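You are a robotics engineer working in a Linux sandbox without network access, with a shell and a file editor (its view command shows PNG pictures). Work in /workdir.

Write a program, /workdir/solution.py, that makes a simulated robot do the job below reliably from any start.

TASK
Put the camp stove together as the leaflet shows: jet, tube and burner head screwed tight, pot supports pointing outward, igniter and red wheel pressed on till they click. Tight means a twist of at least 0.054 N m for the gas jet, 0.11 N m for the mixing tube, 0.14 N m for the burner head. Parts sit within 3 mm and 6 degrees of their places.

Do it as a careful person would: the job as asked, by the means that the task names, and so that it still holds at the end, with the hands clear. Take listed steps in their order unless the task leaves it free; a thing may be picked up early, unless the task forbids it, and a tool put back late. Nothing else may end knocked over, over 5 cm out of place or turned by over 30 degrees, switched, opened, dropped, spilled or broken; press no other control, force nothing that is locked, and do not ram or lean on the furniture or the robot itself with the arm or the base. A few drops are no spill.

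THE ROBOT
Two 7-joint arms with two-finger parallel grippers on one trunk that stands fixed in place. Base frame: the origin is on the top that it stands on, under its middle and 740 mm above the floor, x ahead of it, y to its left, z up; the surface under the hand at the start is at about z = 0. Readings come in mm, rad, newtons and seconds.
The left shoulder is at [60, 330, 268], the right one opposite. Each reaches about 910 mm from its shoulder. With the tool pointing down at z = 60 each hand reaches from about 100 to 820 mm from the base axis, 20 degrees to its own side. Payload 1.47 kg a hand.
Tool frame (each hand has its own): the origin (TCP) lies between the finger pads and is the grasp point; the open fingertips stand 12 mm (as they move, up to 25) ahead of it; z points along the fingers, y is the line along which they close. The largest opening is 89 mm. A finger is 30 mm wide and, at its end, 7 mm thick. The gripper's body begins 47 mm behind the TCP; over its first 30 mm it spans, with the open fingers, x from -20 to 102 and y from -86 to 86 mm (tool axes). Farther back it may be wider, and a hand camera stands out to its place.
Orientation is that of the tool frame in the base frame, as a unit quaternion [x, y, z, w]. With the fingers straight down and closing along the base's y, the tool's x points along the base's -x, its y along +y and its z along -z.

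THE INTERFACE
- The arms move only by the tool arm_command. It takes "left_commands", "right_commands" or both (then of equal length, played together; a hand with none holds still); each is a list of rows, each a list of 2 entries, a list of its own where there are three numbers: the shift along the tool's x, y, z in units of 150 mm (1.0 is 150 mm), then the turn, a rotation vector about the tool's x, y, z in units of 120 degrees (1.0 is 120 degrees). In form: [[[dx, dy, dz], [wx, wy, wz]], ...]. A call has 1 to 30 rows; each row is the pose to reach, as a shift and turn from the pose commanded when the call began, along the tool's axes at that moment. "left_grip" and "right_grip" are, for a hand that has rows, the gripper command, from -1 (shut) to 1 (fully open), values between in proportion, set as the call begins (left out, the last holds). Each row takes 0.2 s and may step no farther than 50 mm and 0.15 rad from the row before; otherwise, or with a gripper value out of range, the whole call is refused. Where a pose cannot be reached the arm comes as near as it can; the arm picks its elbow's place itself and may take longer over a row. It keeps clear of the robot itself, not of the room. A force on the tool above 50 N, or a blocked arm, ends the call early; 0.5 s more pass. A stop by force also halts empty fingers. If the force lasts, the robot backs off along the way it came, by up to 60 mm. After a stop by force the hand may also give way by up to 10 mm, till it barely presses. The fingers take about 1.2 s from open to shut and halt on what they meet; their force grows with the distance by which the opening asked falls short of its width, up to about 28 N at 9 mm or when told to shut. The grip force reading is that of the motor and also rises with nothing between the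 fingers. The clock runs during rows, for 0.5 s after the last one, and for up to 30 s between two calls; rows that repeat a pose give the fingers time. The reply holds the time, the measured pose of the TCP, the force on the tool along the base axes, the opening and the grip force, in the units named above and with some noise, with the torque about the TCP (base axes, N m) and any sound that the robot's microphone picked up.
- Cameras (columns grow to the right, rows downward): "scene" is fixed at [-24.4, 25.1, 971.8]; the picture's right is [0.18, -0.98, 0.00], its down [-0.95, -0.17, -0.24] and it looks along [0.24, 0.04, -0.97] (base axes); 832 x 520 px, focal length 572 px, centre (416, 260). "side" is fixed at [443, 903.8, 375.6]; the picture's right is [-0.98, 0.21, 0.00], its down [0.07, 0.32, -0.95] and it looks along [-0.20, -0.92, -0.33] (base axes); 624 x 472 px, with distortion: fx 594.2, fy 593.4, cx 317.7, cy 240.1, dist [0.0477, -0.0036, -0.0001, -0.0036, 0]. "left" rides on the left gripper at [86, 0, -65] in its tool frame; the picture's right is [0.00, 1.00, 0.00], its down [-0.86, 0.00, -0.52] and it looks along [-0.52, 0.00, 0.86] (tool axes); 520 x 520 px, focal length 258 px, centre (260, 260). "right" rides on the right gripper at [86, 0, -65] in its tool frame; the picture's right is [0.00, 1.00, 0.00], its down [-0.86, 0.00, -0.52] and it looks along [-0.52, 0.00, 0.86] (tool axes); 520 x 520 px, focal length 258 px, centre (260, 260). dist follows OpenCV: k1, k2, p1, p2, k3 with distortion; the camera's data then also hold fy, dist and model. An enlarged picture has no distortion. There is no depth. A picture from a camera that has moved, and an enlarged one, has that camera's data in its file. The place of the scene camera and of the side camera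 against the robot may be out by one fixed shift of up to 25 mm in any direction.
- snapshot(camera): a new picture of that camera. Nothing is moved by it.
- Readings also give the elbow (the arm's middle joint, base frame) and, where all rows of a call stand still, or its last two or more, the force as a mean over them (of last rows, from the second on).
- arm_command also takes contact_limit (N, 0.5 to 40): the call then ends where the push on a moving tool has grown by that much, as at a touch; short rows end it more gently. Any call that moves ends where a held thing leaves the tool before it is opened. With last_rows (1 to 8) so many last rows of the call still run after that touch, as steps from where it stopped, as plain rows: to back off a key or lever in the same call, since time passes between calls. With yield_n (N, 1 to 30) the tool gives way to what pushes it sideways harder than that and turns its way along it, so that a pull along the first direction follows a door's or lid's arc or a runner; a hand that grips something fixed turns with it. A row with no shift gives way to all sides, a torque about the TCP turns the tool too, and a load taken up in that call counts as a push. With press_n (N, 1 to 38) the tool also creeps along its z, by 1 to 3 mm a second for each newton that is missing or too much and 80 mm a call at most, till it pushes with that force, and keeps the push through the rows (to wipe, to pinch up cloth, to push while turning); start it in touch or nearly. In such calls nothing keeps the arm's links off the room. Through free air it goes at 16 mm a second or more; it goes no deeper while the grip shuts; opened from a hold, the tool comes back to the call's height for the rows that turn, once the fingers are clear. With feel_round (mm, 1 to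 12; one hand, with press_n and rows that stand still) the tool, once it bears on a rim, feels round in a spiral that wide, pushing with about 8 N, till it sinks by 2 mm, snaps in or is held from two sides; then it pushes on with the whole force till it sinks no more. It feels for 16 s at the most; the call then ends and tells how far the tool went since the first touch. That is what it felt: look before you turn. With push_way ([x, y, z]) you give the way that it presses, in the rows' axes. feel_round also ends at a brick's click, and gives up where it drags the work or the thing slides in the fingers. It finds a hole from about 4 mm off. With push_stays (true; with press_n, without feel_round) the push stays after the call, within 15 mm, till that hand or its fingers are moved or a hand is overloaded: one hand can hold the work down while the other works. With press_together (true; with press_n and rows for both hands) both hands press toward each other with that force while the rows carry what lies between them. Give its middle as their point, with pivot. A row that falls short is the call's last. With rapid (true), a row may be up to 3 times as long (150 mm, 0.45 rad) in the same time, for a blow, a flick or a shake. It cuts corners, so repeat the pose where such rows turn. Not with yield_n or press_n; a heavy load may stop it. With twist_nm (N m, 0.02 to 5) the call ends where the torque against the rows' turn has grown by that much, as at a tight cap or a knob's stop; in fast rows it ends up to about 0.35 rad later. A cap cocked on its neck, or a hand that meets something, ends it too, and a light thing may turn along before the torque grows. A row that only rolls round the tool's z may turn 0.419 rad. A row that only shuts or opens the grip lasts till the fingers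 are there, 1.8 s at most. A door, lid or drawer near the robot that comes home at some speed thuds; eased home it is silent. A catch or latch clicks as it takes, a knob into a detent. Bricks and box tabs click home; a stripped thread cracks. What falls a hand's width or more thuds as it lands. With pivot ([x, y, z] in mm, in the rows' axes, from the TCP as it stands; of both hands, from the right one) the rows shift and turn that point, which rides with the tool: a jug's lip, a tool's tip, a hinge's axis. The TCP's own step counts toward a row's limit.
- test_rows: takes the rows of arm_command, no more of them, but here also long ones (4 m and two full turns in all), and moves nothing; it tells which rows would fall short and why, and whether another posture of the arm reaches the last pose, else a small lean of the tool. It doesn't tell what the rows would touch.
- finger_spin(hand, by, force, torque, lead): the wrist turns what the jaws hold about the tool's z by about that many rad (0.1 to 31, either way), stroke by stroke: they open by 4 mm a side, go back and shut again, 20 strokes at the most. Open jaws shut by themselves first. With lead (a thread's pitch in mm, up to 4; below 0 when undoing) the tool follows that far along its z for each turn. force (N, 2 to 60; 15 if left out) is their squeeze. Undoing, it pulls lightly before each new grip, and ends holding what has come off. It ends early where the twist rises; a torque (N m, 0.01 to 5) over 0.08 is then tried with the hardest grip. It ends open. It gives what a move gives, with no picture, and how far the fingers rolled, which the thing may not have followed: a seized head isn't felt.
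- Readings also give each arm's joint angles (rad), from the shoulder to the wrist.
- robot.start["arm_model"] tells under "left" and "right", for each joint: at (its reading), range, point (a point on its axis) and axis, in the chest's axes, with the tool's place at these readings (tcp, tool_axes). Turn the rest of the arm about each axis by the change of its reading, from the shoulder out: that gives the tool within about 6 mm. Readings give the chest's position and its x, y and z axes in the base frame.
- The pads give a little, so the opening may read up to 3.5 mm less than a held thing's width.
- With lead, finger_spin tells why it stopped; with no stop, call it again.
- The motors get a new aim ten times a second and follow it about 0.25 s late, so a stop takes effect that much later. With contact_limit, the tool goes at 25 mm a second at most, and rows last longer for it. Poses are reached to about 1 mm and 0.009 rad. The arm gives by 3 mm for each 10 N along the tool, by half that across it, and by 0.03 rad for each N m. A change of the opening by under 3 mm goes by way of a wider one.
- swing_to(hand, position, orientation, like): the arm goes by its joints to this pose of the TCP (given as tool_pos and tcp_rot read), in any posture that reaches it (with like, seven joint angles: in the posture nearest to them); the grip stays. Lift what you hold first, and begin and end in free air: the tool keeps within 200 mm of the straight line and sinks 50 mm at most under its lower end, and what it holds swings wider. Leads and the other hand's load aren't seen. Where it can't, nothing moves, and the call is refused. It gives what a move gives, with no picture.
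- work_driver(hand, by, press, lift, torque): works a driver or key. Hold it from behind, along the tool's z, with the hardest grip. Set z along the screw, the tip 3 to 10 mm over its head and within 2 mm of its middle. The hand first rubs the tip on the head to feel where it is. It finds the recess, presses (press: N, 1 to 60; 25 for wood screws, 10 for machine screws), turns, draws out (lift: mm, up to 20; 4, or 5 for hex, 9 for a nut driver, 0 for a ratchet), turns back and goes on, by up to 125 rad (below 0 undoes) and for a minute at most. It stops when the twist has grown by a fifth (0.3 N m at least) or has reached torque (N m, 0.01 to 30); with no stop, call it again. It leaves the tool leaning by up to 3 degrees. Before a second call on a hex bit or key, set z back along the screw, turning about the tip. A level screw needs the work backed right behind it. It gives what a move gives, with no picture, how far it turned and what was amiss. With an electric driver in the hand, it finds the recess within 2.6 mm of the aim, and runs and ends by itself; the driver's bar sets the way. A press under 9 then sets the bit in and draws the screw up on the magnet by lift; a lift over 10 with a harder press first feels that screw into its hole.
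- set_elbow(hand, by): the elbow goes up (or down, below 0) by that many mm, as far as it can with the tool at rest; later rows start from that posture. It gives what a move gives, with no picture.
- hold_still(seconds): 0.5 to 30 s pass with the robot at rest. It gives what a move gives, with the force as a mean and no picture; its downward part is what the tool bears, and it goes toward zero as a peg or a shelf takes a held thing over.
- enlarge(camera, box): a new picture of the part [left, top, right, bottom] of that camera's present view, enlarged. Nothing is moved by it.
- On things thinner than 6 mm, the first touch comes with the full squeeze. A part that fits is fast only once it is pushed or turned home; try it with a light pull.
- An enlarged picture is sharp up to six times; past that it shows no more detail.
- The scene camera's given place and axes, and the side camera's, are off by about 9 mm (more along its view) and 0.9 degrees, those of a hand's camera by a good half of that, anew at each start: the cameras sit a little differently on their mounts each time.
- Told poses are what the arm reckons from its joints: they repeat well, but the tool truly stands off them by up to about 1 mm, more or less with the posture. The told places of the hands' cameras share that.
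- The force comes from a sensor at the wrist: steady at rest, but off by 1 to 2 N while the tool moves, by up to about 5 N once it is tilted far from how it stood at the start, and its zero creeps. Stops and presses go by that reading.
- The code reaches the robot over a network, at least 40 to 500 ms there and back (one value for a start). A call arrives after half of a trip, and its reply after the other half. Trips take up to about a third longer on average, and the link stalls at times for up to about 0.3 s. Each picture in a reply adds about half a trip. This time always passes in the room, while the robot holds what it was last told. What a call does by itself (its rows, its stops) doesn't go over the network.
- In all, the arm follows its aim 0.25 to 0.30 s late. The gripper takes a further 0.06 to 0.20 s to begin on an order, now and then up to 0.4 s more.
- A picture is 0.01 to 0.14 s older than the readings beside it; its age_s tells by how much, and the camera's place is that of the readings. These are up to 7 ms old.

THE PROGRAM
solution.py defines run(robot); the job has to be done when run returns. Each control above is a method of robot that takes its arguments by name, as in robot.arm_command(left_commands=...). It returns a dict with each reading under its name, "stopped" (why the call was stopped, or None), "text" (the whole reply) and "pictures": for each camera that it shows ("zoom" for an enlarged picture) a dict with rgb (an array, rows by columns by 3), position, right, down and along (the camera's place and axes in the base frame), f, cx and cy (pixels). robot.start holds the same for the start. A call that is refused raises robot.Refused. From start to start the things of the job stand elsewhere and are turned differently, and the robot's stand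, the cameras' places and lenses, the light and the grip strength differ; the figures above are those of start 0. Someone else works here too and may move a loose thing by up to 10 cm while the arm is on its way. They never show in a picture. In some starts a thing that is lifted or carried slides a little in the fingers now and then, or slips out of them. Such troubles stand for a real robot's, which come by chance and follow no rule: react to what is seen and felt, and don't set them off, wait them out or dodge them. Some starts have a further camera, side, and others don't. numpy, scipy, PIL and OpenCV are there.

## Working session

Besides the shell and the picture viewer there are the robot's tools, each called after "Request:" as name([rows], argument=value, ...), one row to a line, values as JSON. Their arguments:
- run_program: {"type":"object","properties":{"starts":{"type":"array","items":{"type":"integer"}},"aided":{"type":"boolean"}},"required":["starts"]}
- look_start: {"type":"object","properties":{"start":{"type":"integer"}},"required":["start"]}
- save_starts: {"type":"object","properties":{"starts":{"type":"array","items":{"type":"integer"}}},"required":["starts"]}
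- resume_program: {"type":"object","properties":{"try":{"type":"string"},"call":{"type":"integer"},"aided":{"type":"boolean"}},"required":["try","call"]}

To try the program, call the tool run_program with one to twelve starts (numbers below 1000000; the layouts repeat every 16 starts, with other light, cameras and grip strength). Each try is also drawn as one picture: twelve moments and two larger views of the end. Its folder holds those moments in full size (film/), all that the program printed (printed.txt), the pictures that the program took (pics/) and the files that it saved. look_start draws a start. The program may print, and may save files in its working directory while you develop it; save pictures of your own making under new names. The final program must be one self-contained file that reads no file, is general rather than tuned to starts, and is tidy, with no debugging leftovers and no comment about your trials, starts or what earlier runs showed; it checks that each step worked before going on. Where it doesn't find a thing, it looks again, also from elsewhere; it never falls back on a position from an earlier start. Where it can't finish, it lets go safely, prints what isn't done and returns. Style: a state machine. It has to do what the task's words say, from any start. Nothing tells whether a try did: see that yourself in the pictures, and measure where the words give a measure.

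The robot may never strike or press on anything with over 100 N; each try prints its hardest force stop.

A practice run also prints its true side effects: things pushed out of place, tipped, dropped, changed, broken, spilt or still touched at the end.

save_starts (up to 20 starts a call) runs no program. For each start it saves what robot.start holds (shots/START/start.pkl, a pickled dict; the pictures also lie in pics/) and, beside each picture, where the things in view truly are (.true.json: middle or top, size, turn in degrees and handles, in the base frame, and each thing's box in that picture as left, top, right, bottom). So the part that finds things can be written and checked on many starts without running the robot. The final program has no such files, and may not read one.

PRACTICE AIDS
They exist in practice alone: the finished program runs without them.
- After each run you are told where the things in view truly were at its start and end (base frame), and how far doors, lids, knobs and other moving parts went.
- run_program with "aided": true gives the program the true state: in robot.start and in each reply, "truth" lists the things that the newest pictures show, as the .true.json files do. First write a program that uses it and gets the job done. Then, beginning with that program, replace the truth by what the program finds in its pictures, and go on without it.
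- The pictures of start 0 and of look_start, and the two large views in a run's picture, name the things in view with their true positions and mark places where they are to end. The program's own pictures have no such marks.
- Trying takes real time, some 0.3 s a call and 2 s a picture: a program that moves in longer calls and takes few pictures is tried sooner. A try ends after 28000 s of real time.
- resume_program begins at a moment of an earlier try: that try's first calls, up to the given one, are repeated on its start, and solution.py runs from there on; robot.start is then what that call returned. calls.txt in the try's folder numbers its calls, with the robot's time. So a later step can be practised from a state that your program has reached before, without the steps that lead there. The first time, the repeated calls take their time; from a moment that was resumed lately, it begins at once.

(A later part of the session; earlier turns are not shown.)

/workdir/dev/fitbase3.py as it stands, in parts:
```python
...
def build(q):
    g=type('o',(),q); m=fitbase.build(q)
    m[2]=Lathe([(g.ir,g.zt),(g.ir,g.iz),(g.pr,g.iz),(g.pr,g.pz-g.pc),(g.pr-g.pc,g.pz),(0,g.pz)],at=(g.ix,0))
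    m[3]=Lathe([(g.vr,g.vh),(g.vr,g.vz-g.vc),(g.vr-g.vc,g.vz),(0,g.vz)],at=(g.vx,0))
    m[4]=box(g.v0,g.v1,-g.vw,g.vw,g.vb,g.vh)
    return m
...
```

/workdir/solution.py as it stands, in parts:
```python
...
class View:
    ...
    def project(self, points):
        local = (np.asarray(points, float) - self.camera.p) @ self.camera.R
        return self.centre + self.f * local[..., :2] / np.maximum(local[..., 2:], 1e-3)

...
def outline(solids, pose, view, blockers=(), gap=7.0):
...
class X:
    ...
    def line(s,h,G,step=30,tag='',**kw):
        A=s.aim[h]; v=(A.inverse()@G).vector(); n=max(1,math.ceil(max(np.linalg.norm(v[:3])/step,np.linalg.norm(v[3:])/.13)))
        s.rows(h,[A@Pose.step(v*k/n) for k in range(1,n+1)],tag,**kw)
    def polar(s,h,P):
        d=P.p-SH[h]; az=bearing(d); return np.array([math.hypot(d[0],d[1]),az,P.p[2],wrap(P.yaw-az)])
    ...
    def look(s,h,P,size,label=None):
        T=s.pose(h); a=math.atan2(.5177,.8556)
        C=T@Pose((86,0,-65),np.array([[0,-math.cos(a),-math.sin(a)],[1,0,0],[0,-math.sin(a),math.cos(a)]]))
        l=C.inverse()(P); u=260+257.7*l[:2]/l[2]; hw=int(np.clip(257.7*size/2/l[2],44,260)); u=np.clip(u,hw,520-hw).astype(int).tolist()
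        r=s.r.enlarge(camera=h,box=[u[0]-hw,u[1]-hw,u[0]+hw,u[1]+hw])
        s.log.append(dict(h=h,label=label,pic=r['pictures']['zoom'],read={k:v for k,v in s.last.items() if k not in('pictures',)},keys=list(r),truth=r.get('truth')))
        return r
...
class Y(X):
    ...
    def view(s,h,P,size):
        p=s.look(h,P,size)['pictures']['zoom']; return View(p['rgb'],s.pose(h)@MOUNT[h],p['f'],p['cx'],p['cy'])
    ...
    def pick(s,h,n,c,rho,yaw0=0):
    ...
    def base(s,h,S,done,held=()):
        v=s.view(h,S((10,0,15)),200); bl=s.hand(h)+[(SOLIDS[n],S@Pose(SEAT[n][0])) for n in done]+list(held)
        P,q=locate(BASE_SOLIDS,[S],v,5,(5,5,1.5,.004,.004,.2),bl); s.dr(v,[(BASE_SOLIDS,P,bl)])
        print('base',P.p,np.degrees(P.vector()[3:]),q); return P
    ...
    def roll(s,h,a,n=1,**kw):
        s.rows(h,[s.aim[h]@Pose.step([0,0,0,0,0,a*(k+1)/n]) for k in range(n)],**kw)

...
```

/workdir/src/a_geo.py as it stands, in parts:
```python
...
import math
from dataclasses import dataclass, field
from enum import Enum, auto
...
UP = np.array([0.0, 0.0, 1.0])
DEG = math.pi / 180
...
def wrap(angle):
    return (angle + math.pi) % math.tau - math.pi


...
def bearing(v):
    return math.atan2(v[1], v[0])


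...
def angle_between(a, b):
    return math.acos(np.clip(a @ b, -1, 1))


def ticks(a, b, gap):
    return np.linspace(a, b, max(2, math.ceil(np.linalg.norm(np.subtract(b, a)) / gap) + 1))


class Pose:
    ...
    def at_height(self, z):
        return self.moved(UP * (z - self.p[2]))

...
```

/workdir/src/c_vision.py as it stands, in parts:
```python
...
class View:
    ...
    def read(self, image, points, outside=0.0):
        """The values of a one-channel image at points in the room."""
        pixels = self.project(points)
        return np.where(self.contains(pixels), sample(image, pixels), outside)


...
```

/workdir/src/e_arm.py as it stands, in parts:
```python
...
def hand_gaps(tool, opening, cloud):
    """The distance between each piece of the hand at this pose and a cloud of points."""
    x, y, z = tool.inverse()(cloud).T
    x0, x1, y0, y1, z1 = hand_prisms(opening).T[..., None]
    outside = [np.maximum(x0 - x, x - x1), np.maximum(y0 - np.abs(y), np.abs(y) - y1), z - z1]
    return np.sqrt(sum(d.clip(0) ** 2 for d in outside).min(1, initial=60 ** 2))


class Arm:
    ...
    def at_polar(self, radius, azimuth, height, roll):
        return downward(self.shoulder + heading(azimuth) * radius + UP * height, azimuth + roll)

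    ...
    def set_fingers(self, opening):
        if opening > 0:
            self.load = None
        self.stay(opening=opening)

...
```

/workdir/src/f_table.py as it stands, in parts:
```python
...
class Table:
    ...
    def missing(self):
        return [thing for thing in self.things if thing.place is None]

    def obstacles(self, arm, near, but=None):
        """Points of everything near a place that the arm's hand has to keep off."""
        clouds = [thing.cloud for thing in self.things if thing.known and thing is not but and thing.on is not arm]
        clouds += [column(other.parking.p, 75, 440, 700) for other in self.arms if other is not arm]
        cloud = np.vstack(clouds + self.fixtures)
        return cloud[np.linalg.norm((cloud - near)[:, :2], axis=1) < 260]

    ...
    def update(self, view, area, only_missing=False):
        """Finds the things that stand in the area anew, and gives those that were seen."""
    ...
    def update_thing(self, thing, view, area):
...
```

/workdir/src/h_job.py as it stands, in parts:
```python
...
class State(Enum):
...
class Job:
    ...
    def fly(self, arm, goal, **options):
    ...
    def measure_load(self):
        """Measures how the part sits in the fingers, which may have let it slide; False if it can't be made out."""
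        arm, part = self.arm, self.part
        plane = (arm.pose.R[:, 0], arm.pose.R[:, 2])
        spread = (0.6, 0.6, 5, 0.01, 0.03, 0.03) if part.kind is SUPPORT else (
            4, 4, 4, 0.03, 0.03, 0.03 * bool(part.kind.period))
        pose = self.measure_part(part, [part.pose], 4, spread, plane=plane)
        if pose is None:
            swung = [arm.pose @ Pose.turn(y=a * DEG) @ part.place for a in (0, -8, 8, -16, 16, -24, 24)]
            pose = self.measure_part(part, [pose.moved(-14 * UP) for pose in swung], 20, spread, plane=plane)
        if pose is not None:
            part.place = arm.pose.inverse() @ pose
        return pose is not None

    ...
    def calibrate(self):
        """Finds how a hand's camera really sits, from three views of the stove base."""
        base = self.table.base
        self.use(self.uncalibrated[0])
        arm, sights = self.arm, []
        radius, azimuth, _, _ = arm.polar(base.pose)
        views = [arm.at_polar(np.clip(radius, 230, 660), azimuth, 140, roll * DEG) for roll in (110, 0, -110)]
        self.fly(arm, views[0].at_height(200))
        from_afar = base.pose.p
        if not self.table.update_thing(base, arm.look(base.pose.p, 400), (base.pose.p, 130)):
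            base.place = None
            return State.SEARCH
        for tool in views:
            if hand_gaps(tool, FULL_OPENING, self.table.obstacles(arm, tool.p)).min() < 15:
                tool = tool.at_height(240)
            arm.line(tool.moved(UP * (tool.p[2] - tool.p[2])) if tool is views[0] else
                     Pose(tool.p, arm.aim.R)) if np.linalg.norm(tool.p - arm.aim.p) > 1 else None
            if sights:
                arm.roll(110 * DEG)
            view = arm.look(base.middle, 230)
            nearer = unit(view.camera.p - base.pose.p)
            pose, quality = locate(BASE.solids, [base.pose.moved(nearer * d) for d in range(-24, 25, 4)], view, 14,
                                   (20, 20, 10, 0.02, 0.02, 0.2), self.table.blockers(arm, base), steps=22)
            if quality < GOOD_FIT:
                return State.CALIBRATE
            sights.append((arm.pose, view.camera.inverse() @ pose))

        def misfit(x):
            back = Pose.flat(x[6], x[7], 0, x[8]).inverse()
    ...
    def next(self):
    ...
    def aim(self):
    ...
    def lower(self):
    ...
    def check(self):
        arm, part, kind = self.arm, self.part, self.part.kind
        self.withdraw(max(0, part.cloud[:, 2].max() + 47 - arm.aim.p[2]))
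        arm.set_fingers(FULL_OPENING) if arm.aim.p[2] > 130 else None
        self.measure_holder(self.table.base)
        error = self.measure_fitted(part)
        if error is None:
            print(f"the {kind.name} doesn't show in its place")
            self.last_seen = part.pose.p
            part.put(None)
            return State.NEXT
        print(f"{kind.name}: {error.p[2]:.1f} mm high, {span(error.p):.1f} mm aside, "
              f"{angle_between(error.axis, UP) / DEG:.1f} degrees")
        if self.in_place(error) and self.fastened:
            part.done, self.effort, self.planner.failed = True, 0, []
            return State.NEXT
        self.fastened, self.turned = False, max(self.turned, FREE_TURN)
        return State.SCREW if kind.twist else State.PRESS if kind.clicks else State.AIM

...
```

View /workdir/start0/pics/000_scene.png

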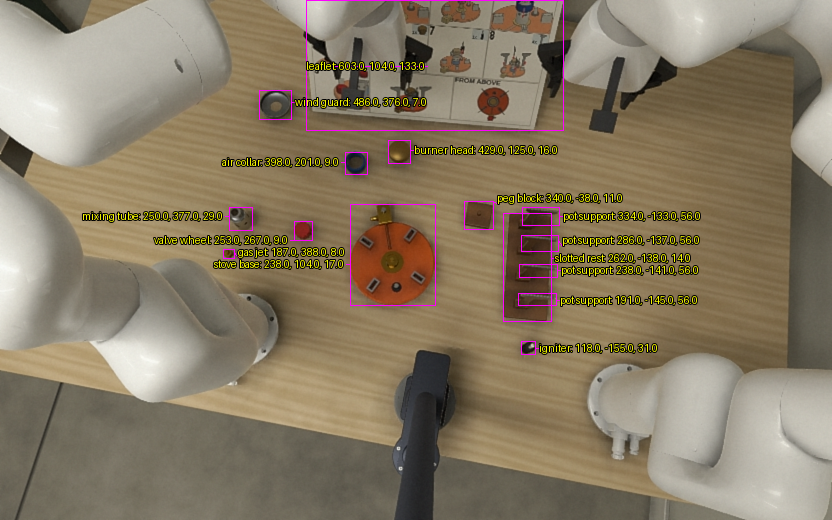

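```bash
cd /workdir && cat dev/env.py && cat dev/mont.py && ls dev runs | head -80 && ls runs/016_start1 && cat runs/016_start1/calls.txt | head -30
```

```text
import sys,json,pickle,glob,os,time
sys.path.insert(0,'/workdir/dev'); from truth import things
exec(''.join(open(f).read() for f in sorted(glob.glob('/workdir/src/*.py'))))
np.set_printoptions(precision=2,suppress=True,linewidth=200)
def load(f):
    f=f.replace('.png',''); j=json.load(open(f+'.json')); j['rgb']=cv2.imread(f+'.png')[...,::-1].copy(); return View.of(j)
def T(s):
    o={}
    for t in things(s%16): o.setdefault(t['name'],[]).append(t)
    return o
def true_pose(t):
    c=np.array(t['centre'],float); a=math.radians(t['yaw'])
    if t['name']=='stove base': a-=math.pi/2; c=c-15.3*heading(a)
    return Pose.flat(c[0],c[1],0,a)
def draw(v,items,name=None,scale=1):
    im=cv2.resize(np.clip(v.rgb[...,::-1]*1.1,0,255).astype(np.uint8),None,fx=scale,fy=scale)
    for solids,pose,bl in items:
        for u in v.project(pose(outline(solids,pose,v,bl,3/scale)[0])): im[int(round((u[1]+.5)*scale-.5)),int(round((u[0]+.5)*scale-.5))]=(0,255,0)
    if name: cv2.imwrite(name,im)
    return im
STARTS=[1,2,3,4,5,6,7,9,11,13,14,15]
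import sys,cv2,numpy as np
# mont.py out cols [rot] files...
out=sys.argv[1]; cols=int(sys.argv[2]); fs=sys.argv[3:]
rot=False; sc=1
while fs[0] in('rot',) or fs[0].startswith('s='):
    if fs[0]=='rot': rot=True
    else: sc=float(fs[0][2:])
    fs=fs[1:]
ims=[]
for f in fs:
    im=cv2.imread(f)
    if rot: im=im[::-1,::-1].copy()
    if sc!=1: im=cv2.resize(im,None,fx=sc,fy=sc,interpolation=cv2.INTER_AREA if sc<1 else cv2.INTER_CUBIC)
    cv2.putText(im,f.split('/')[-1][:-4],(3,14),0,0.5,(0,255,255),1)
    ims.append(im)
H=max(i.shape[0] for i in ims); W=max(i.shape[1] for i in ims)
rows=(len(ims)+cols-1)//cols
m=np.zeros((H*rows,W*cols,3),np.uint8)
for k,i in enumerate(ims): m[k//cols*H:k//cols*H+i.shape[0],k%cols*W:k%cols*W+i.shape[1]]=i
cv2.imwrite(out,m)
dev:
base.py
cal1.py
cal2.py
col1.py
col2.py
dv.py
env.py
fitbase.py
fitbase2.py
fitbase3.py
fitparts.py
fitparts2.py
fitparts3.py
fitparts4.py
geo.py
leaf.py
lib.py
models.py
mont.py
scene_fits.pkl
shapes.py
t_find.py
t_find2.py
t_find3.py
t_plan.py
t_plan2.py
t_table.py
truth.py
vis.py
x0.py
x1.py

runs:
002_start0
003_start0
004_start0
005_start0
006_start0
007_start0
008_start12
009_start12
010_start12
011_start12
012_start12
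013_start12
014_start12
015_start12
016_start1
016_start11
016_start13
016_start14
016_start15
016_start2
016_start3
016_start4
016_start5
016_start6
016_start7
016_start9
calls.txt
film
film.png
pics
printed.txt
solution.py
1 1.9 s swing_to
2 4.4 s swing_to
3 4.5 s snapshot
4 4.8 s enlarge
5 4.9 s enlarge
6 5.2 s enlarge
7 5.4 s enlarge
8 8.0 s swing_to
9 8.9 s arm_command
10 9.8 s arm_command
11 9.9 s snapshot
12 10.1 s enlarge
13 12.1 s swing_to
14 13.0 s arm_command
15 13.9 s arm_command
16 14.0 s snapshot
17 14.2 s enlarge
18 16.9 s swing_to
19 19.5 s swing_to
20 20.4 s arm_command
21 21.3 s arm_command
22 21.4 s snapshot
23 21.6 s enlarge
24 24.3 s swing_to
25 26.0 s arm_command
26 26.8 s arm_command
27 27.0 s snapshot
28 27.2 s enlarge
29 29.9 s swing_to
```

```bash
cd /workdir && python3 - <<'EOF'
import re
p='src/h_job.py'; s=open(p).read()
old=s[s.index("        radius, azimuth, _, _ = arm.polar(base.pose)\n        views ="):s.index("            view = arm.look(base.middle, 230)")]
new='''        radius, azimuth, _, _ = arm.polar(base.pose)
        first = arm.at_polar(np.clip(radius, 230, 660), azimuth, 300, 110 * DEG)
        cloud = self.table.obstacles(arm, first.p)
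        heights = [z for z in (140, 200, 250) if all(
            hand_gaps(first.at_height(z) @ Pose.turn(z=turn), FULL_OPENING, cloud).min() > 25
            for turn in ticks(0, 220 * DEG, 20 * DEG))] + [300]
        self.fly(arm, first.at_height(max(heights[0], 200)))
        from_afar = base.pose.p
        if not self.table.update_thing(base, arm.look(base.pose.p, 400), (base.pose.p, 130)):
            base.place = None
            return State.SEARCH
        arm.line(first.at_height(heights[0]))
        while len(sights) < 3:
            if sights:
                arm.roll(110 * DEG)
'''
s=s.replace(old,new)
s=s.replace('''        arm.set_fingers(FULL_OPENING) if arm.aim.p[2] > 130 else None
''','''        if arm.aim.p[2] > 130:
            arm.set_fingers(FULL_OPENING)
''')
s=s.replace("        spread = (0.6, 0.6, 5, 0.01, 0.03, 0.03) if part.kind is SUPPORT","        spread = (0.6, 0.6, 5, 0.01, 0.03, 0.03) if part.kind is SUPPORT")
open(p,'w').write(s)
p='src/a_geo.py'; s=open(p).read()
s=s.replace("from dataclasses import dataclass, field","from dataclasses import dataclass")
open(p,'w').write(s)
EOF
cat > dev/wrap.py <<'EOF'


# ================= development logging (not part of the final program)
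import builtins, time as _time, traceback as _tb
np.set_printoptions(precision=1, suppress=True, linewidth=220)
_LOG = open("log.txt", "w")
_S = dict(n=0, clock=0, truth=[], pic=0, job=None)
def _log(*a):
    builtins.print(*a, file=_LOG); _LOG.flush()
def print(*a):
    builtins.print(f"[{_S['n']}]", *a); _log("PRINT", *a)
class _Robot:
    def __init__(self, r):
        self._r = r; self.start = r.start; self.Refused = r.Refused; self.last = dict(r.start)
    def __getattr__(self, name):
        def call(**kw):
            try:
                rep = getattr(self._r, name)(**kw)
            except self._r.Refused as e:
                _S['n'] += 1
                _log(f"  {_S['n']} {name} REFUSED {e} {kw if name!='arm_command' else ''}"); raise
            _S['n'] += 1
            self.last.update(rep)
            if rep.get("truth"): _S['truth'] = rep["truth"]
            if name in ("enlarge", "snapshot"): return rep
            side = kw.get("hand") or ("left" if "left_commands" in kw else "right")
            g = lambda k: self.last[f"{side}_{k}"]
            R = Rotation.from_quat(g("tcp_rot")).as_matrix()
            opts = {k.replace(side + "_", ""): (len(v) if k.endswith("commands") else round(v, 2) if isinstance(v, float) else v) for k, v in kw.items() if k not in ("hand", "position", "orientation", "like")}
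            heard = [l for l in rep["text"].splitlines() if l.startswith("heard")]
            _log(f"  {_S['n']} t={self.last['clock']:.0f} {side[0]} {name[:5]} {' '.join(f'{k[:5]}={v}' for k, v in opts.items())} p={np.array(g('tool_pos'))} yaw={math.degrees(bearing(R[:,0])):.0f} tilt={math.degrees(angle_between(R[:,2],-UP)):.1f} F={np.array(g('contact_force'))} Tz={g('wrist_torque')[2]:.3f} w={g('gripper_width')} j7={math.degrees(g('joint angles')[6]):.0f} j3={math.degrees(g('joint angles')[2]):.0f} {(rep['stopped'] or '')[:90]} {heard or ''}")
            return rep
        return call
def _wrap_state(name):
    f = getattr(Job, name)
    def g(self):
        _log(f"== {name.upper()} {self.part.kind.name if self.part else ''} effort={self.effort}")
        t = _time.process_time()
        try:
            return f(self)
        finally:
            _log(f"   (cpu {_time.process_time()-t:.1f})")
    setattr(Job, name, g)
for _st in State:
    if hasattr(Job, _st.name.lower()): _wrap_state(_st.name.lower())
def _truth_for(kind, pose):
    ts = [t for t in _S['truth'] if t.get('name') == kind.name]
    if not ts: return ""
    mid = pose(kind.middle)
    t = min(ts, key=lambda t: np.linalg.norm(np.array(t.get('centre', t.get('top'))) - mid))
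    return f" ERR={mid - np.array(t.get('centre', t.get('top')))}"
_KINDS = [BASE, REST, PEG_BLOCK, LEAFLET, *dict.fromkeys(ORDER)]
def _save(view, items, tag):
    im = view.rgb[..., ::-1].copy()
    for solids, pose, bl in items:
        for u in view.project(pose(outline(solids, pose, view, bl, 5)[0])):
            cv2.circle(im, (int(round(u[0])), int(round(u[1]))), 1, (0, 255, 0), -1)
    cv2.imwrite(f"ov_{_S['n']:03d}_{tag}.jpg", im, [cv2.IMWRITE_JPEG_QUALITY, 80])
_locate = locate
def locate(solids, poses, view, radius, spread, blockers=(), **kw):
    pose, q = _locate(solids, poses, view, radius, spread, blockers, **kw)
    if kw.get("steps", 16) > 8:
        kind = next(k for k in _KINDS if k.solids is solids)
        _log(f"   [{_S['n']}] fit {kind.name} q={q:.2f} p={pose.p} yaw={pose.yaw/DEG:.1f} tilt={angle_between(pose.axis, UP)/DEG:.1f} moved={pose.p-poses[0].p}{_truth_for(kind, pose)}")
        _save(view, [(solids, pose, blockers)], kind.name.split()[-1])
    return pose, q
_update = Table.update
def _upd(self, view, area, only_missing=False):
    seen = _update(self, view, area, only_missing)
    _log(f"   [{_S['n']}] seen: " + "; ".join(f"{t.kind.name} {t.pose.p[:2]}{_truth_for(t.kind, t.pose)}" for t in seen), "| missing:", [t.kind.name for t in self.missing()])
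    _save(view, [(t.kind.solids, t.pose, ()) for t in self.things if t.known], "table")
    return seen
Table.update = _upd
_plan_pick = Job.plan_pick
def _pp(self, parts):
    _plan_pick(self, parts)
    a, t = self.pick.arm, self.pick.tool
    r = a.polar(t)
    _log(f"   pick {self.part.kind.name} {a.side} cost={self.pick.cost:.1f} p={t.p} r={r[0]:.0f} roll={r[3]/DEG:.0f} lean={angle_between(t.axis,-UP)/DEG:.0f}")
Job.plan_pick = _pp
def run(robot):
    job = _S['job'] = Job(_Robot(robot))
    try:
        job.run()
    except Exception:
        _log(_tb.format_exc()); builtins.print(_tb.format_exc())
    builtins.print("clock", job.robot.last["clock"], "calls", _S['n'])
EOF
cat > build.sh <<'EOF'
#!/bin/bash
# build.sh [dev] [extra files]: concatenates the sources into solution.py
cd /workdir
cat src/*.py > solution.py
if [ "$1" = dev ]; then shift; cat dev/wrap.py "$@" >> solution.py; fi
python3 -m py_compile solution.py && python3 -m pyflakes solution.py 2>/dev/null | head
wc -l solution.py
EOF
chmod +x build.sh && ./build.sh dev; head -c 1500 shots/1/pics/000_scene.true.json; cat dev/truth.py
```

```text
1666 solution.py
{"time_s": 0.0, "things": [{"name": "stove base", "centre": [214.0, 46.0, 17.0], "size": [150.0, 181.0, 34.0], "yaw": 58.0, "tilt": 0, "foot_top_z": [0.0, 34.0], "box": [280, 248, 402, 352]}, {"name": "air collar", "centre": [164.0, 346.0, 9.0], "size": [39.0, 39.0, 17.0], "yaw": 165.0, "tilt": 0, "foot_top_z": [0.0, 17.0], "box": [128, 224, 158, 252]}, {"name": "wind guard", "centre": [388.0, 345.0, 7.0], "size": [58.0, 58.0, 13.0], "yaw": -116.0, "tilt": 0, "foot_top_z": [0.0, 13.0], "box": [204, 100, 243, 135]}, {"name": "pot support", "centre": [225.0, -242.0, 56.0], "size": [53.0, 3.0, 92.0], "yaw": -90.0, "tilt": 2, "foot_top_z": [9.0, 103.0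], "box": [525, 347, 570, 369]}, {"name": "pot support", "centre": [273.0, -242.0, 56.0], "size": [53.0, 3.0, 92.0], "yaw": -90.0, "tilt": 2, "foot_top_z": [9.0, 103.0], "box": [539, 313, 584, 338]}, {"name": "pot support", "centre": [321.0, -242.0, 56.0], "size": [53.0, 3.0, 92.0], "yaw": -90.0, "tilt": 2, "foot_top_z": [9.0, 103.0], "box": [552, 281, 597, 307]}, {"name": "pot support", "centre": [369.0, -243.0, 56.0], "size": [53.0, 3.0, 92.0], "yaw": -90.0, "tilt": 2, "foot_top_z": [9.0, 103.0], "box": [565, 250, 610, 278]}, {"name": "gas jet", "centre": [357.0, -153.0, 8.0], "size": [16.0, 14.0, 16.0], "yaw": -10.0, "tilt": 0, "foot_top_z": [0.0, 16.0], "box": [507, 258, 518, 271]}, {"name": "mixing tube", "centre": [404.0, 236.0, 29.0], "size": [29.0, 29.0, 57.0], "yaw": 153.0, "tilt": 0, "foot_top_z": [0.0, 57.0], "box": [277, import json,glob,numpy as np
def things(s):
    th={}
    for f in glob.glob(f'/workdir/shots/{s}/pics/*.true.json'):
        for x in json.load(open(f))['things']: th[(x['name'],tuple(x['centre']))]=x
    return [x for k,x in sorted(th.items())]
if __name__=='__main__':
  for s in range(16):
    o=[]
    for x in things(s):
        c=np.array(x['centre'][:2]); l=np.linalg.norm(c-[60,330]); r=np.linalg.norm(c-[60,-330])
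        if x['name'] in('leaflet','peg block','slotted rest'): continue
        okl=225<l<700; okr=225<r<700
        if x['name']=='stove base' or not(okl or okr) or np.linalg.norm(c)<200: o.append(f"{x['name']} {c.astype(int).tolist()} L{l:.0f} R{r:.0f}")
    print(s,' | '.join(o))
```

Request:
run_program(starts=[0,3,12], aided=true)

```text
start 0: the program ran to its end; ended at 616 s after 455 calls; force stops 0; side effects: none; picture: runs/017_start0/film.png
truly, at the start (base frame, mm): stove base middle [238.0, 104.0, 17.0], turned 110.0 degrees; air collar middle [398.0, 201.0, 9.0], turned 167.0 degrees; wind guard middle [486.0, 376.0, 7.0], turned 162.0 degrees; pot support middle [191.0, -145.0, 56.0], turned -85.0 degrees; pot support middle [238.0, -141.0, 56.0], turned -85.0 degrees; pot support middle [286.0, -137.0, 56.0], turned -85.0 degrees; pot support middle [334.0, -133.0, 56.0], turned -85.0 degrees; gas jet middle [187.0, 388.0, 8.0], turned 4.0 degrees; mixing tube middle [250.0, 377.0, 29.0], turned 30.0 degrees; burner head middle [429.0, 125.0, 16.0], turned 153.0 degrees; igniter middle [118.0, -155.0, 31.0], turned -125.0 degrees; valve wheel middle [253.0, 267.0, 9.0], turned -25.0 degrees; leaflet middle [603.0, 104.0, 133.0], turned -85.0 degrees; peg block middle [340.0, -38.0, 11.0], turned -90.0 degrees; slotted rest middle [262.0, -138.0, 14.0], turned -85.0 degrees
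truly, at the end (base frame, mm): stove base middle [237.0, 102.0, 17.0], turned 109.0 degrees; air collar middle [222.0, 96.0, 23.0], turned 154.0 degrees; wind guard middle [222.0, 97.0, 66.0], turned -167.0 degrees; pot support middle [190.0, -145.0, 56.0], turned -85.0 degrees; pot support middle [265.0, 181.0, 6.0], turned 66.0 degrees; pot support middle [193.0, 40.0, 58.0], turned -118.0 degrees; pot support middle [282.0, 67.0, 58.0], turned -26.0 degrees; gas jet middle [222.0, 97.0, 34.0], turned -86.0 degrees; mixing tube middle [222.0, 97.0, 43.0], turned -161.0 degrees; burner head middle [222.0, 97.0, 77.0], turned -69.0 degrees; igniter middle [178.0, 82.0, 46.0], turned -79.0 degrees; valve wheel middle [253.0, 267.0, 9.0], turned -25.0 degrees; peg block middle [340.0, -38.0, 11.0], turned -90.0 degrees; slotted rest middle [262.0, -138.0, 14.0], turned -85.0 degrees; leaflet middle [603.0, 104.0, 133.0], turned -85.0 degrees
[86] gas jet: 0.24 N m after 3.01 turns
[92] gas jet: 0.6 mm high, 0.4 mm aside, 0.1 degrees
[146] mixing tube: 0.19 N m after 3.02 turns
[152] mixing tube: 0.1 mm high, 0.1 mm aside, 0.1 degrees
[182] air collar: 0.4 mm high, 0.5 mm aside, 0.2 degrees
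[212] wind guard: -0.1 mm high, 0.2 mm aside, 0.1 degrees
[265] burner head: 0.31 N m after 3.04 turns
[272] burner head: -0.2 mm high, 0.1 mm aside, 0.1 degrees
[312] igniter: -0.5 mm high, 0.2 mm aside, 0.1 degrees
[313] approach: the arm fell short
[351] pot support: -0.2 mm high, 0.5 mm aside, 0.2 degrees
[387] pot support: 1.8 mm high, 1.4 mm aside, 0.5 degrees
[426] pot support: 20.3 mm high, 0.8 mm aside, 0.3 degrees
[450] grasp: the pot support has left the fingers
Traceback (most recent call last):
  File "solution.py", line 1663, in run
    job.run()
    ~~~~~~~^^
  File "solution.py", line 1143, in run
    state = getattr(self, state.name.lower())() if self.effort <= STATES_PER_STEP else State.GIVE_UP
            ~~~~~~~~~~~~~~~~~~~~~~~~~~~~~~~~~^^
  File "solution.py", line 1619, in g
    return f(self)
  File "solution.py", line 1562, in recover
    self.look_around(self.last_seen, 200)
    ~~~~~~~~~~~~~~~~^^^^^^^^^^^^^^^^^^^^^
  File "solution.py", line 1187, in look_around
    return self.table.update(self.arm.look(point, 2.4 * radius), (point, radius))
           ~~~~~~~~~~~~~~~~~^^^^^^^^^^^^^^^^^^^^^^^^^^^^^^^^^^^^^^^^^^^^^^^^^^^^^
  File "solution.py", line 1648, in _upd
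    seen = _update(self, view, area, only_missing)
  File "solution.py", line 858, in update
    if self.update_thing(thing, view, area):
       ~~~~~~~~~~~~~~~~~^^^^^^^^^^^^^^^^^^^
  File "solution.py", line 871, in update_thing
    best = max(sightings(view, thing.kind, area), key=merit, default=None)
               ~~~~~~~~~^^^^^^^^^^^^^^^^^^^^^^^^
  File "solution.py", line 537, in sightings
    for score, place in colour_peaks(view, kind, area):
                        ~~~~~~~~~~~~^^^^^^^^^^^^^^^^^^
  File "solution.py", line 511, in colour_peaks
    inner, outer, height = kind.patch
    ^^^^^^^^^^^^^^^^^^^^
ValueError: not enough values to unpack (expected 3, got 0)

clock 615.9 calls 455

start 3: the program ran to its end; ended at 650 s after 486 calls; force stops 0; side effects: none; picture: runs/017_start3/film.png
truly, at the start (base frame, mm): stove base middle [272.0, 40.0, 17.0], turned -88.0 degrees; air collar middle [330.0, 370.0, 9.0], turned 167.0 degrees; wind guard middle [21.0, 175.0, 7.0], turned 58.0 degrees; pot support middle [71.0, -146.0, 56.0], turned -105.0 degrees; pot support middle [117.0, -159.0, 56.0], turned -105.0 degrees; pot support middle [164.0, -171.0, 56.0], turned -105.0 degrees; pot support middle [210.0, -183.0, 56.0], turned -105.0 degrees; gas jet middle [214.0, 269.0, 8.0], turned 154.0 degrees; mixing tube middle [252.0, 350.0, 29.0], turned -128.0 degrees; burner head middle [235.0, 207.0, 16.0], turned 94.0 degrees; igniter middle [141.0, 129.0, 31.0], turned 3.0 degrees; valve wheel middle [177.0, -277.0, 9.0], turned -66.0 degrees; leaflet middle [549.0, 96.0, 133.0], turned -87.0 degrees; peg block middle [290.0, -88.0, 11.0], turned -90.0 degrees; slotted rest middle [141.0, -164.0, 14.0], turned -105.0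 degrees
truly, at the end (base frame, mm): stove base middle [272.0, 40.0, 17.0], turned -89.0 degrees; air collar middle [288.0, 40.0, 23.0], turned -162.0 degrees; wind guard middle [287.0, 41.0, 66.0], turned -48.0 degrees; pot support middle [71.0, -147.0, 56.0], turned -105.0 degrees; pot support middle [239.0, 86.0, 58.0], turned 136.0 degrees; pot support middle [334.0, -4.0, 58.0], turned -44.0 degrees; pot support middle [242.0, -7.0, 58.0], turned -133.0 degrees; gas jet middle [287.0, 40.0, 34.0], turned -103.0 degrees; mixing tube middle [287.0, 40.0, 43.0], turned 98.0 degrees; burner head middle [287.0, 40.0, 77.0], turned -144.0 degrees; igniter middle [333.0, 41.0, 46.0], turned 65.0 degrees; valve wheel middle [177.0, -277.0, 9.0], turned -66.0 degrees; slotted rest middle [140.0, -164.0, 14.0], turned -105.0 degrees; peg block middle [290.0, -88.0, 11.0], turned -90.0 degrees
s
[137] mixing tube: 0.19 N m after 2.99 turns
[143] mixing tube: -0.1 mm high, 0.1 mm aside, 0.1 degrees
[176] air collar: 0.1 mm high, 0.5 mm aside, 0.2 degrees
[207] wind guard: -0.0 mm high, 0.2 mm aside, 0.3 degrees
[257] burner head: 0.35 N m after 3.07 turns
[264] burner head: -0.3 mm high, 0.1 mm aside, 0.0 degrees
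[300] igniter: 0.1 mm high, 0.4 mm aside, 0.4 degrees
[337] pot support: -0.1 mm high, 0.2 mm aside, 0.3 degrees
[375] pot support: -0.2 mm high, 0.6 mm aside, 0.2 degrees
[413] pot support: 0.7 mm high, 0.2 mm aside, 1.1 degrees
[416] approach: swing_to was refused: it found no way there; nothing moved
[418] approach: swing_to was refused: it found no way there; nothing moved
[430] grasp: the arm fell short
[432] recover: the arm fell short
[434] recover: the arm fell short
[436] recover: the arm fell short
[438] recover: the arm fell short
[440] recover: the arm fell short
[442] recover: the arm fell short
[443] recover: the arm fell short
[444] recover: the arm fell short
[445] recover: the arm fell short
[446] recover: the arm fell short
[447] recover: the arm fell short
[448] recover: the arm fell short
[449] recover: the arm fell short
[450] recover: the arm fell short
[451] recover: the arm fell short
[452] recover: the arm fell short
[453] recover: the arm fell short
[454] recover: the arm fell short
[455] recover: the arm fell short
[456] recover: the arm fell short
[457] recover: the arm fell short
[458] recover: the arm fell short
[459] recover: the arm fell short
[460] recover: the arm fell short
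[461] recover: the arm fell short
[462] recover: the arm fell short
[463] recover: the arm fell short
[464] recover: the arm fell short
[465] recover: the arm fell short
[466] recover: the arm fell short
[467] recover: the arm fell short
[468] recover: the arm fell short
[469] recover: the arm fell short
[470] recover: the arm fell short
[471] recover: the arm fell short
[472] recover: the arm fell short
[473] recover: the arm fell short
[474] recover: the arm fell short
[475] recover: the arm fell short
[476] recover: the arm fell short
[477] recover: the arm fell short
[478] recover: the arm fell short
[479] recover: the arm fell short
[480] recover: the arm fell short
[481] recover: the arm fell short
[482] recover: the arm fell short
[483] recover: the arm fell short
[484] recover: the arm fell short
[485] recover: the arm fell short
[486] recover: the arm fell short
[486] Not done: pot support, valve wheel
clock 649.6 calls 486

start 12: the program ran to its end; ended at 1173 s after 689 calls; force stops 0; side effects: stove arm1 is still touched; picture: runs/017_start12/film.png
truly, at the start (base frame, mm): stove base middle [266.0, 71.0, 17.0], turned 102.0 degrees; air collar middle [171.0, 294.0, 9.0], turned 93.0 degrees; wind guard middle [213.0, 224.0, 7.0], turned -171.0 degrees; pot support middle [317.0, -192.0, 56.0], turned -111.0 degrees; pot support middle [362.0, -209.0, 56.0], turned -111.0 degrees; pot support middle [407.0, -226.0, 56.0], turned -111.0 degrees; pot support middle [452.0, -243.0, 56.0], turned -111.0 degrees; gas jet middle [411.0, 67.0, 8.0], turned -59.0 degrees; mixing tube middle [491.0, 72.0, 29.0], turned 37.0 degrees; burner head middle [344.0, 259.0, 16.0], turned -88.0 degrees; igniter middle [132.0, -99.0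, 31.0], turned 94.0 degrees; valve wheel middle [403.0, -99.0, 9.0], turned -47.0 degrees; slotted rest middle [385.0, -216.0, 14.0], turned -111.0 degrees; peg block middle [340.0, -88.0, 11.0], turned -90.0 degrees; leaflet middle [645.0, 98.0, 133.0], turned -84.0 degrees
truly, at the end (base frame, mm): stove base middle [265.0, 70.0, 17.0], turned 103.0 degrees; air collar middle [251.0, 65.0, 23.0], turned 47.0 degrees; wind guard middle [251.0, 66.0, 66.0], turned -148.0 degrees; pot support middle [221.0, 21.0, 150.0], turned -121.0 degrees; pot support middle [362.0, -209.0, 56.0], turned -111.0 degrees; pot support middle [407.0, -226.0, 56.0], turned -111.0 degrees; pot support middle [452.0, -243.0, 56.0], turned -111.0 degrees; gas jet middle [250.0, 66.0, 34.0], turned 60.0 degrees; mixing tube middle [250.0, 66.0, 43.0], turned -161.0 degrees; burner head middle [250.0, 66.0, 77.0], turned 44.0 degrees; igniter middle [205.0, 56.0, 46.0], turned -180.0 degrees; valve wheel middle [403.0, -99.0, 9.0], turned -47.0 degrees; peg block middle [340.0, -88.0, 11.0], turned -90.0 degrees; slotted rest middle [385.0, -217.0, 14.0], turned -111.0 degrees; leaflet middle [645.0, 98.0, 133.0], turned -84.0 degrees
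[81] gas jet: 0.10 N m after 3.04 turns
[87] gas jet: 0.5 mm high, 0.3 mm aside, 0.2 degrees
[136] mixing tube: 0.21 N m after 3.00 turns
[142] mixing tube: 0.2 mm high, 0.0 mm aside, 0.1 degrees
[167] the air collar doesn't go in: 42.9 mm short
[184] air collar: 0.3 mm high, 0.4 mm aside, 0.3 degrees
[215] wind guard: -0.1 mm high, 0.7 mm aside, 0.1 degrees
[264] burner head: 0.27 N m after 3.04 turns
[271] burner head: -0.3 mm high, 0.1 mm aside, 0.1 degrees
[307] igniter: -0.6 mm high, 0.2 mm aside, 0.1 degrees
[346] pot support: 3.6 mm high, 1.2 mm aside, 0.4 degrees
[371] the pot support doesn't go in: 18.5 mm short
[383] the pot support doesn't go in: 21.6 mm short
[396] the pot support doesn't go in: 19.7 mm short
[408] the pot support doesn't go in: 17.8 mm short
[421] the pot support doesn't go in: 17.0 mm short
[433] the pot support doesn't go in: 16.2 mm short
[446] the pot support doesn't go in: 18.0 mm short
[458] the pot support doesn't go in: 16.1 mm short
[472] the pot support doesn't go in: 15.6 mm short
[485] the pot support doesn't go in: 15.5 mm short
[499] the pot support doesn't go in: 16.0 mm short
[511] the pot support doesn't go in: 19.6 mm short
[523] the pot support doesn't go in: 20.2 mm short
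[536] the pot support doesn't go in: 21.5 mm short
[548] the pot support doesn't go in: 22.8 mm short
[561] the pot support doesn't go in: 23.5 mm short
[575] the pot support doesn't go in: 23.0 mm short
[589] the pot support doesn't go in: 12.9 mm short
[602] the pot support doesn't go in: 21.6 mm short
[616] the pot support doesn't go in: 23.7 mm short
[630] the pot support doesn't go in: 23.0 mm short
[644] the pot support doesn't go in: 18.0 mm short
[657] the pot support doesn't go in: 25.0 mm short
[669] the pot support doesn't go in: 9.2 mm short
[683] the pot support doesn't go in: 15.3 mm short
[689] Not done: pot support, pot support, pot support, pot support, valve wheel
clock 1172.0 calls 689
```

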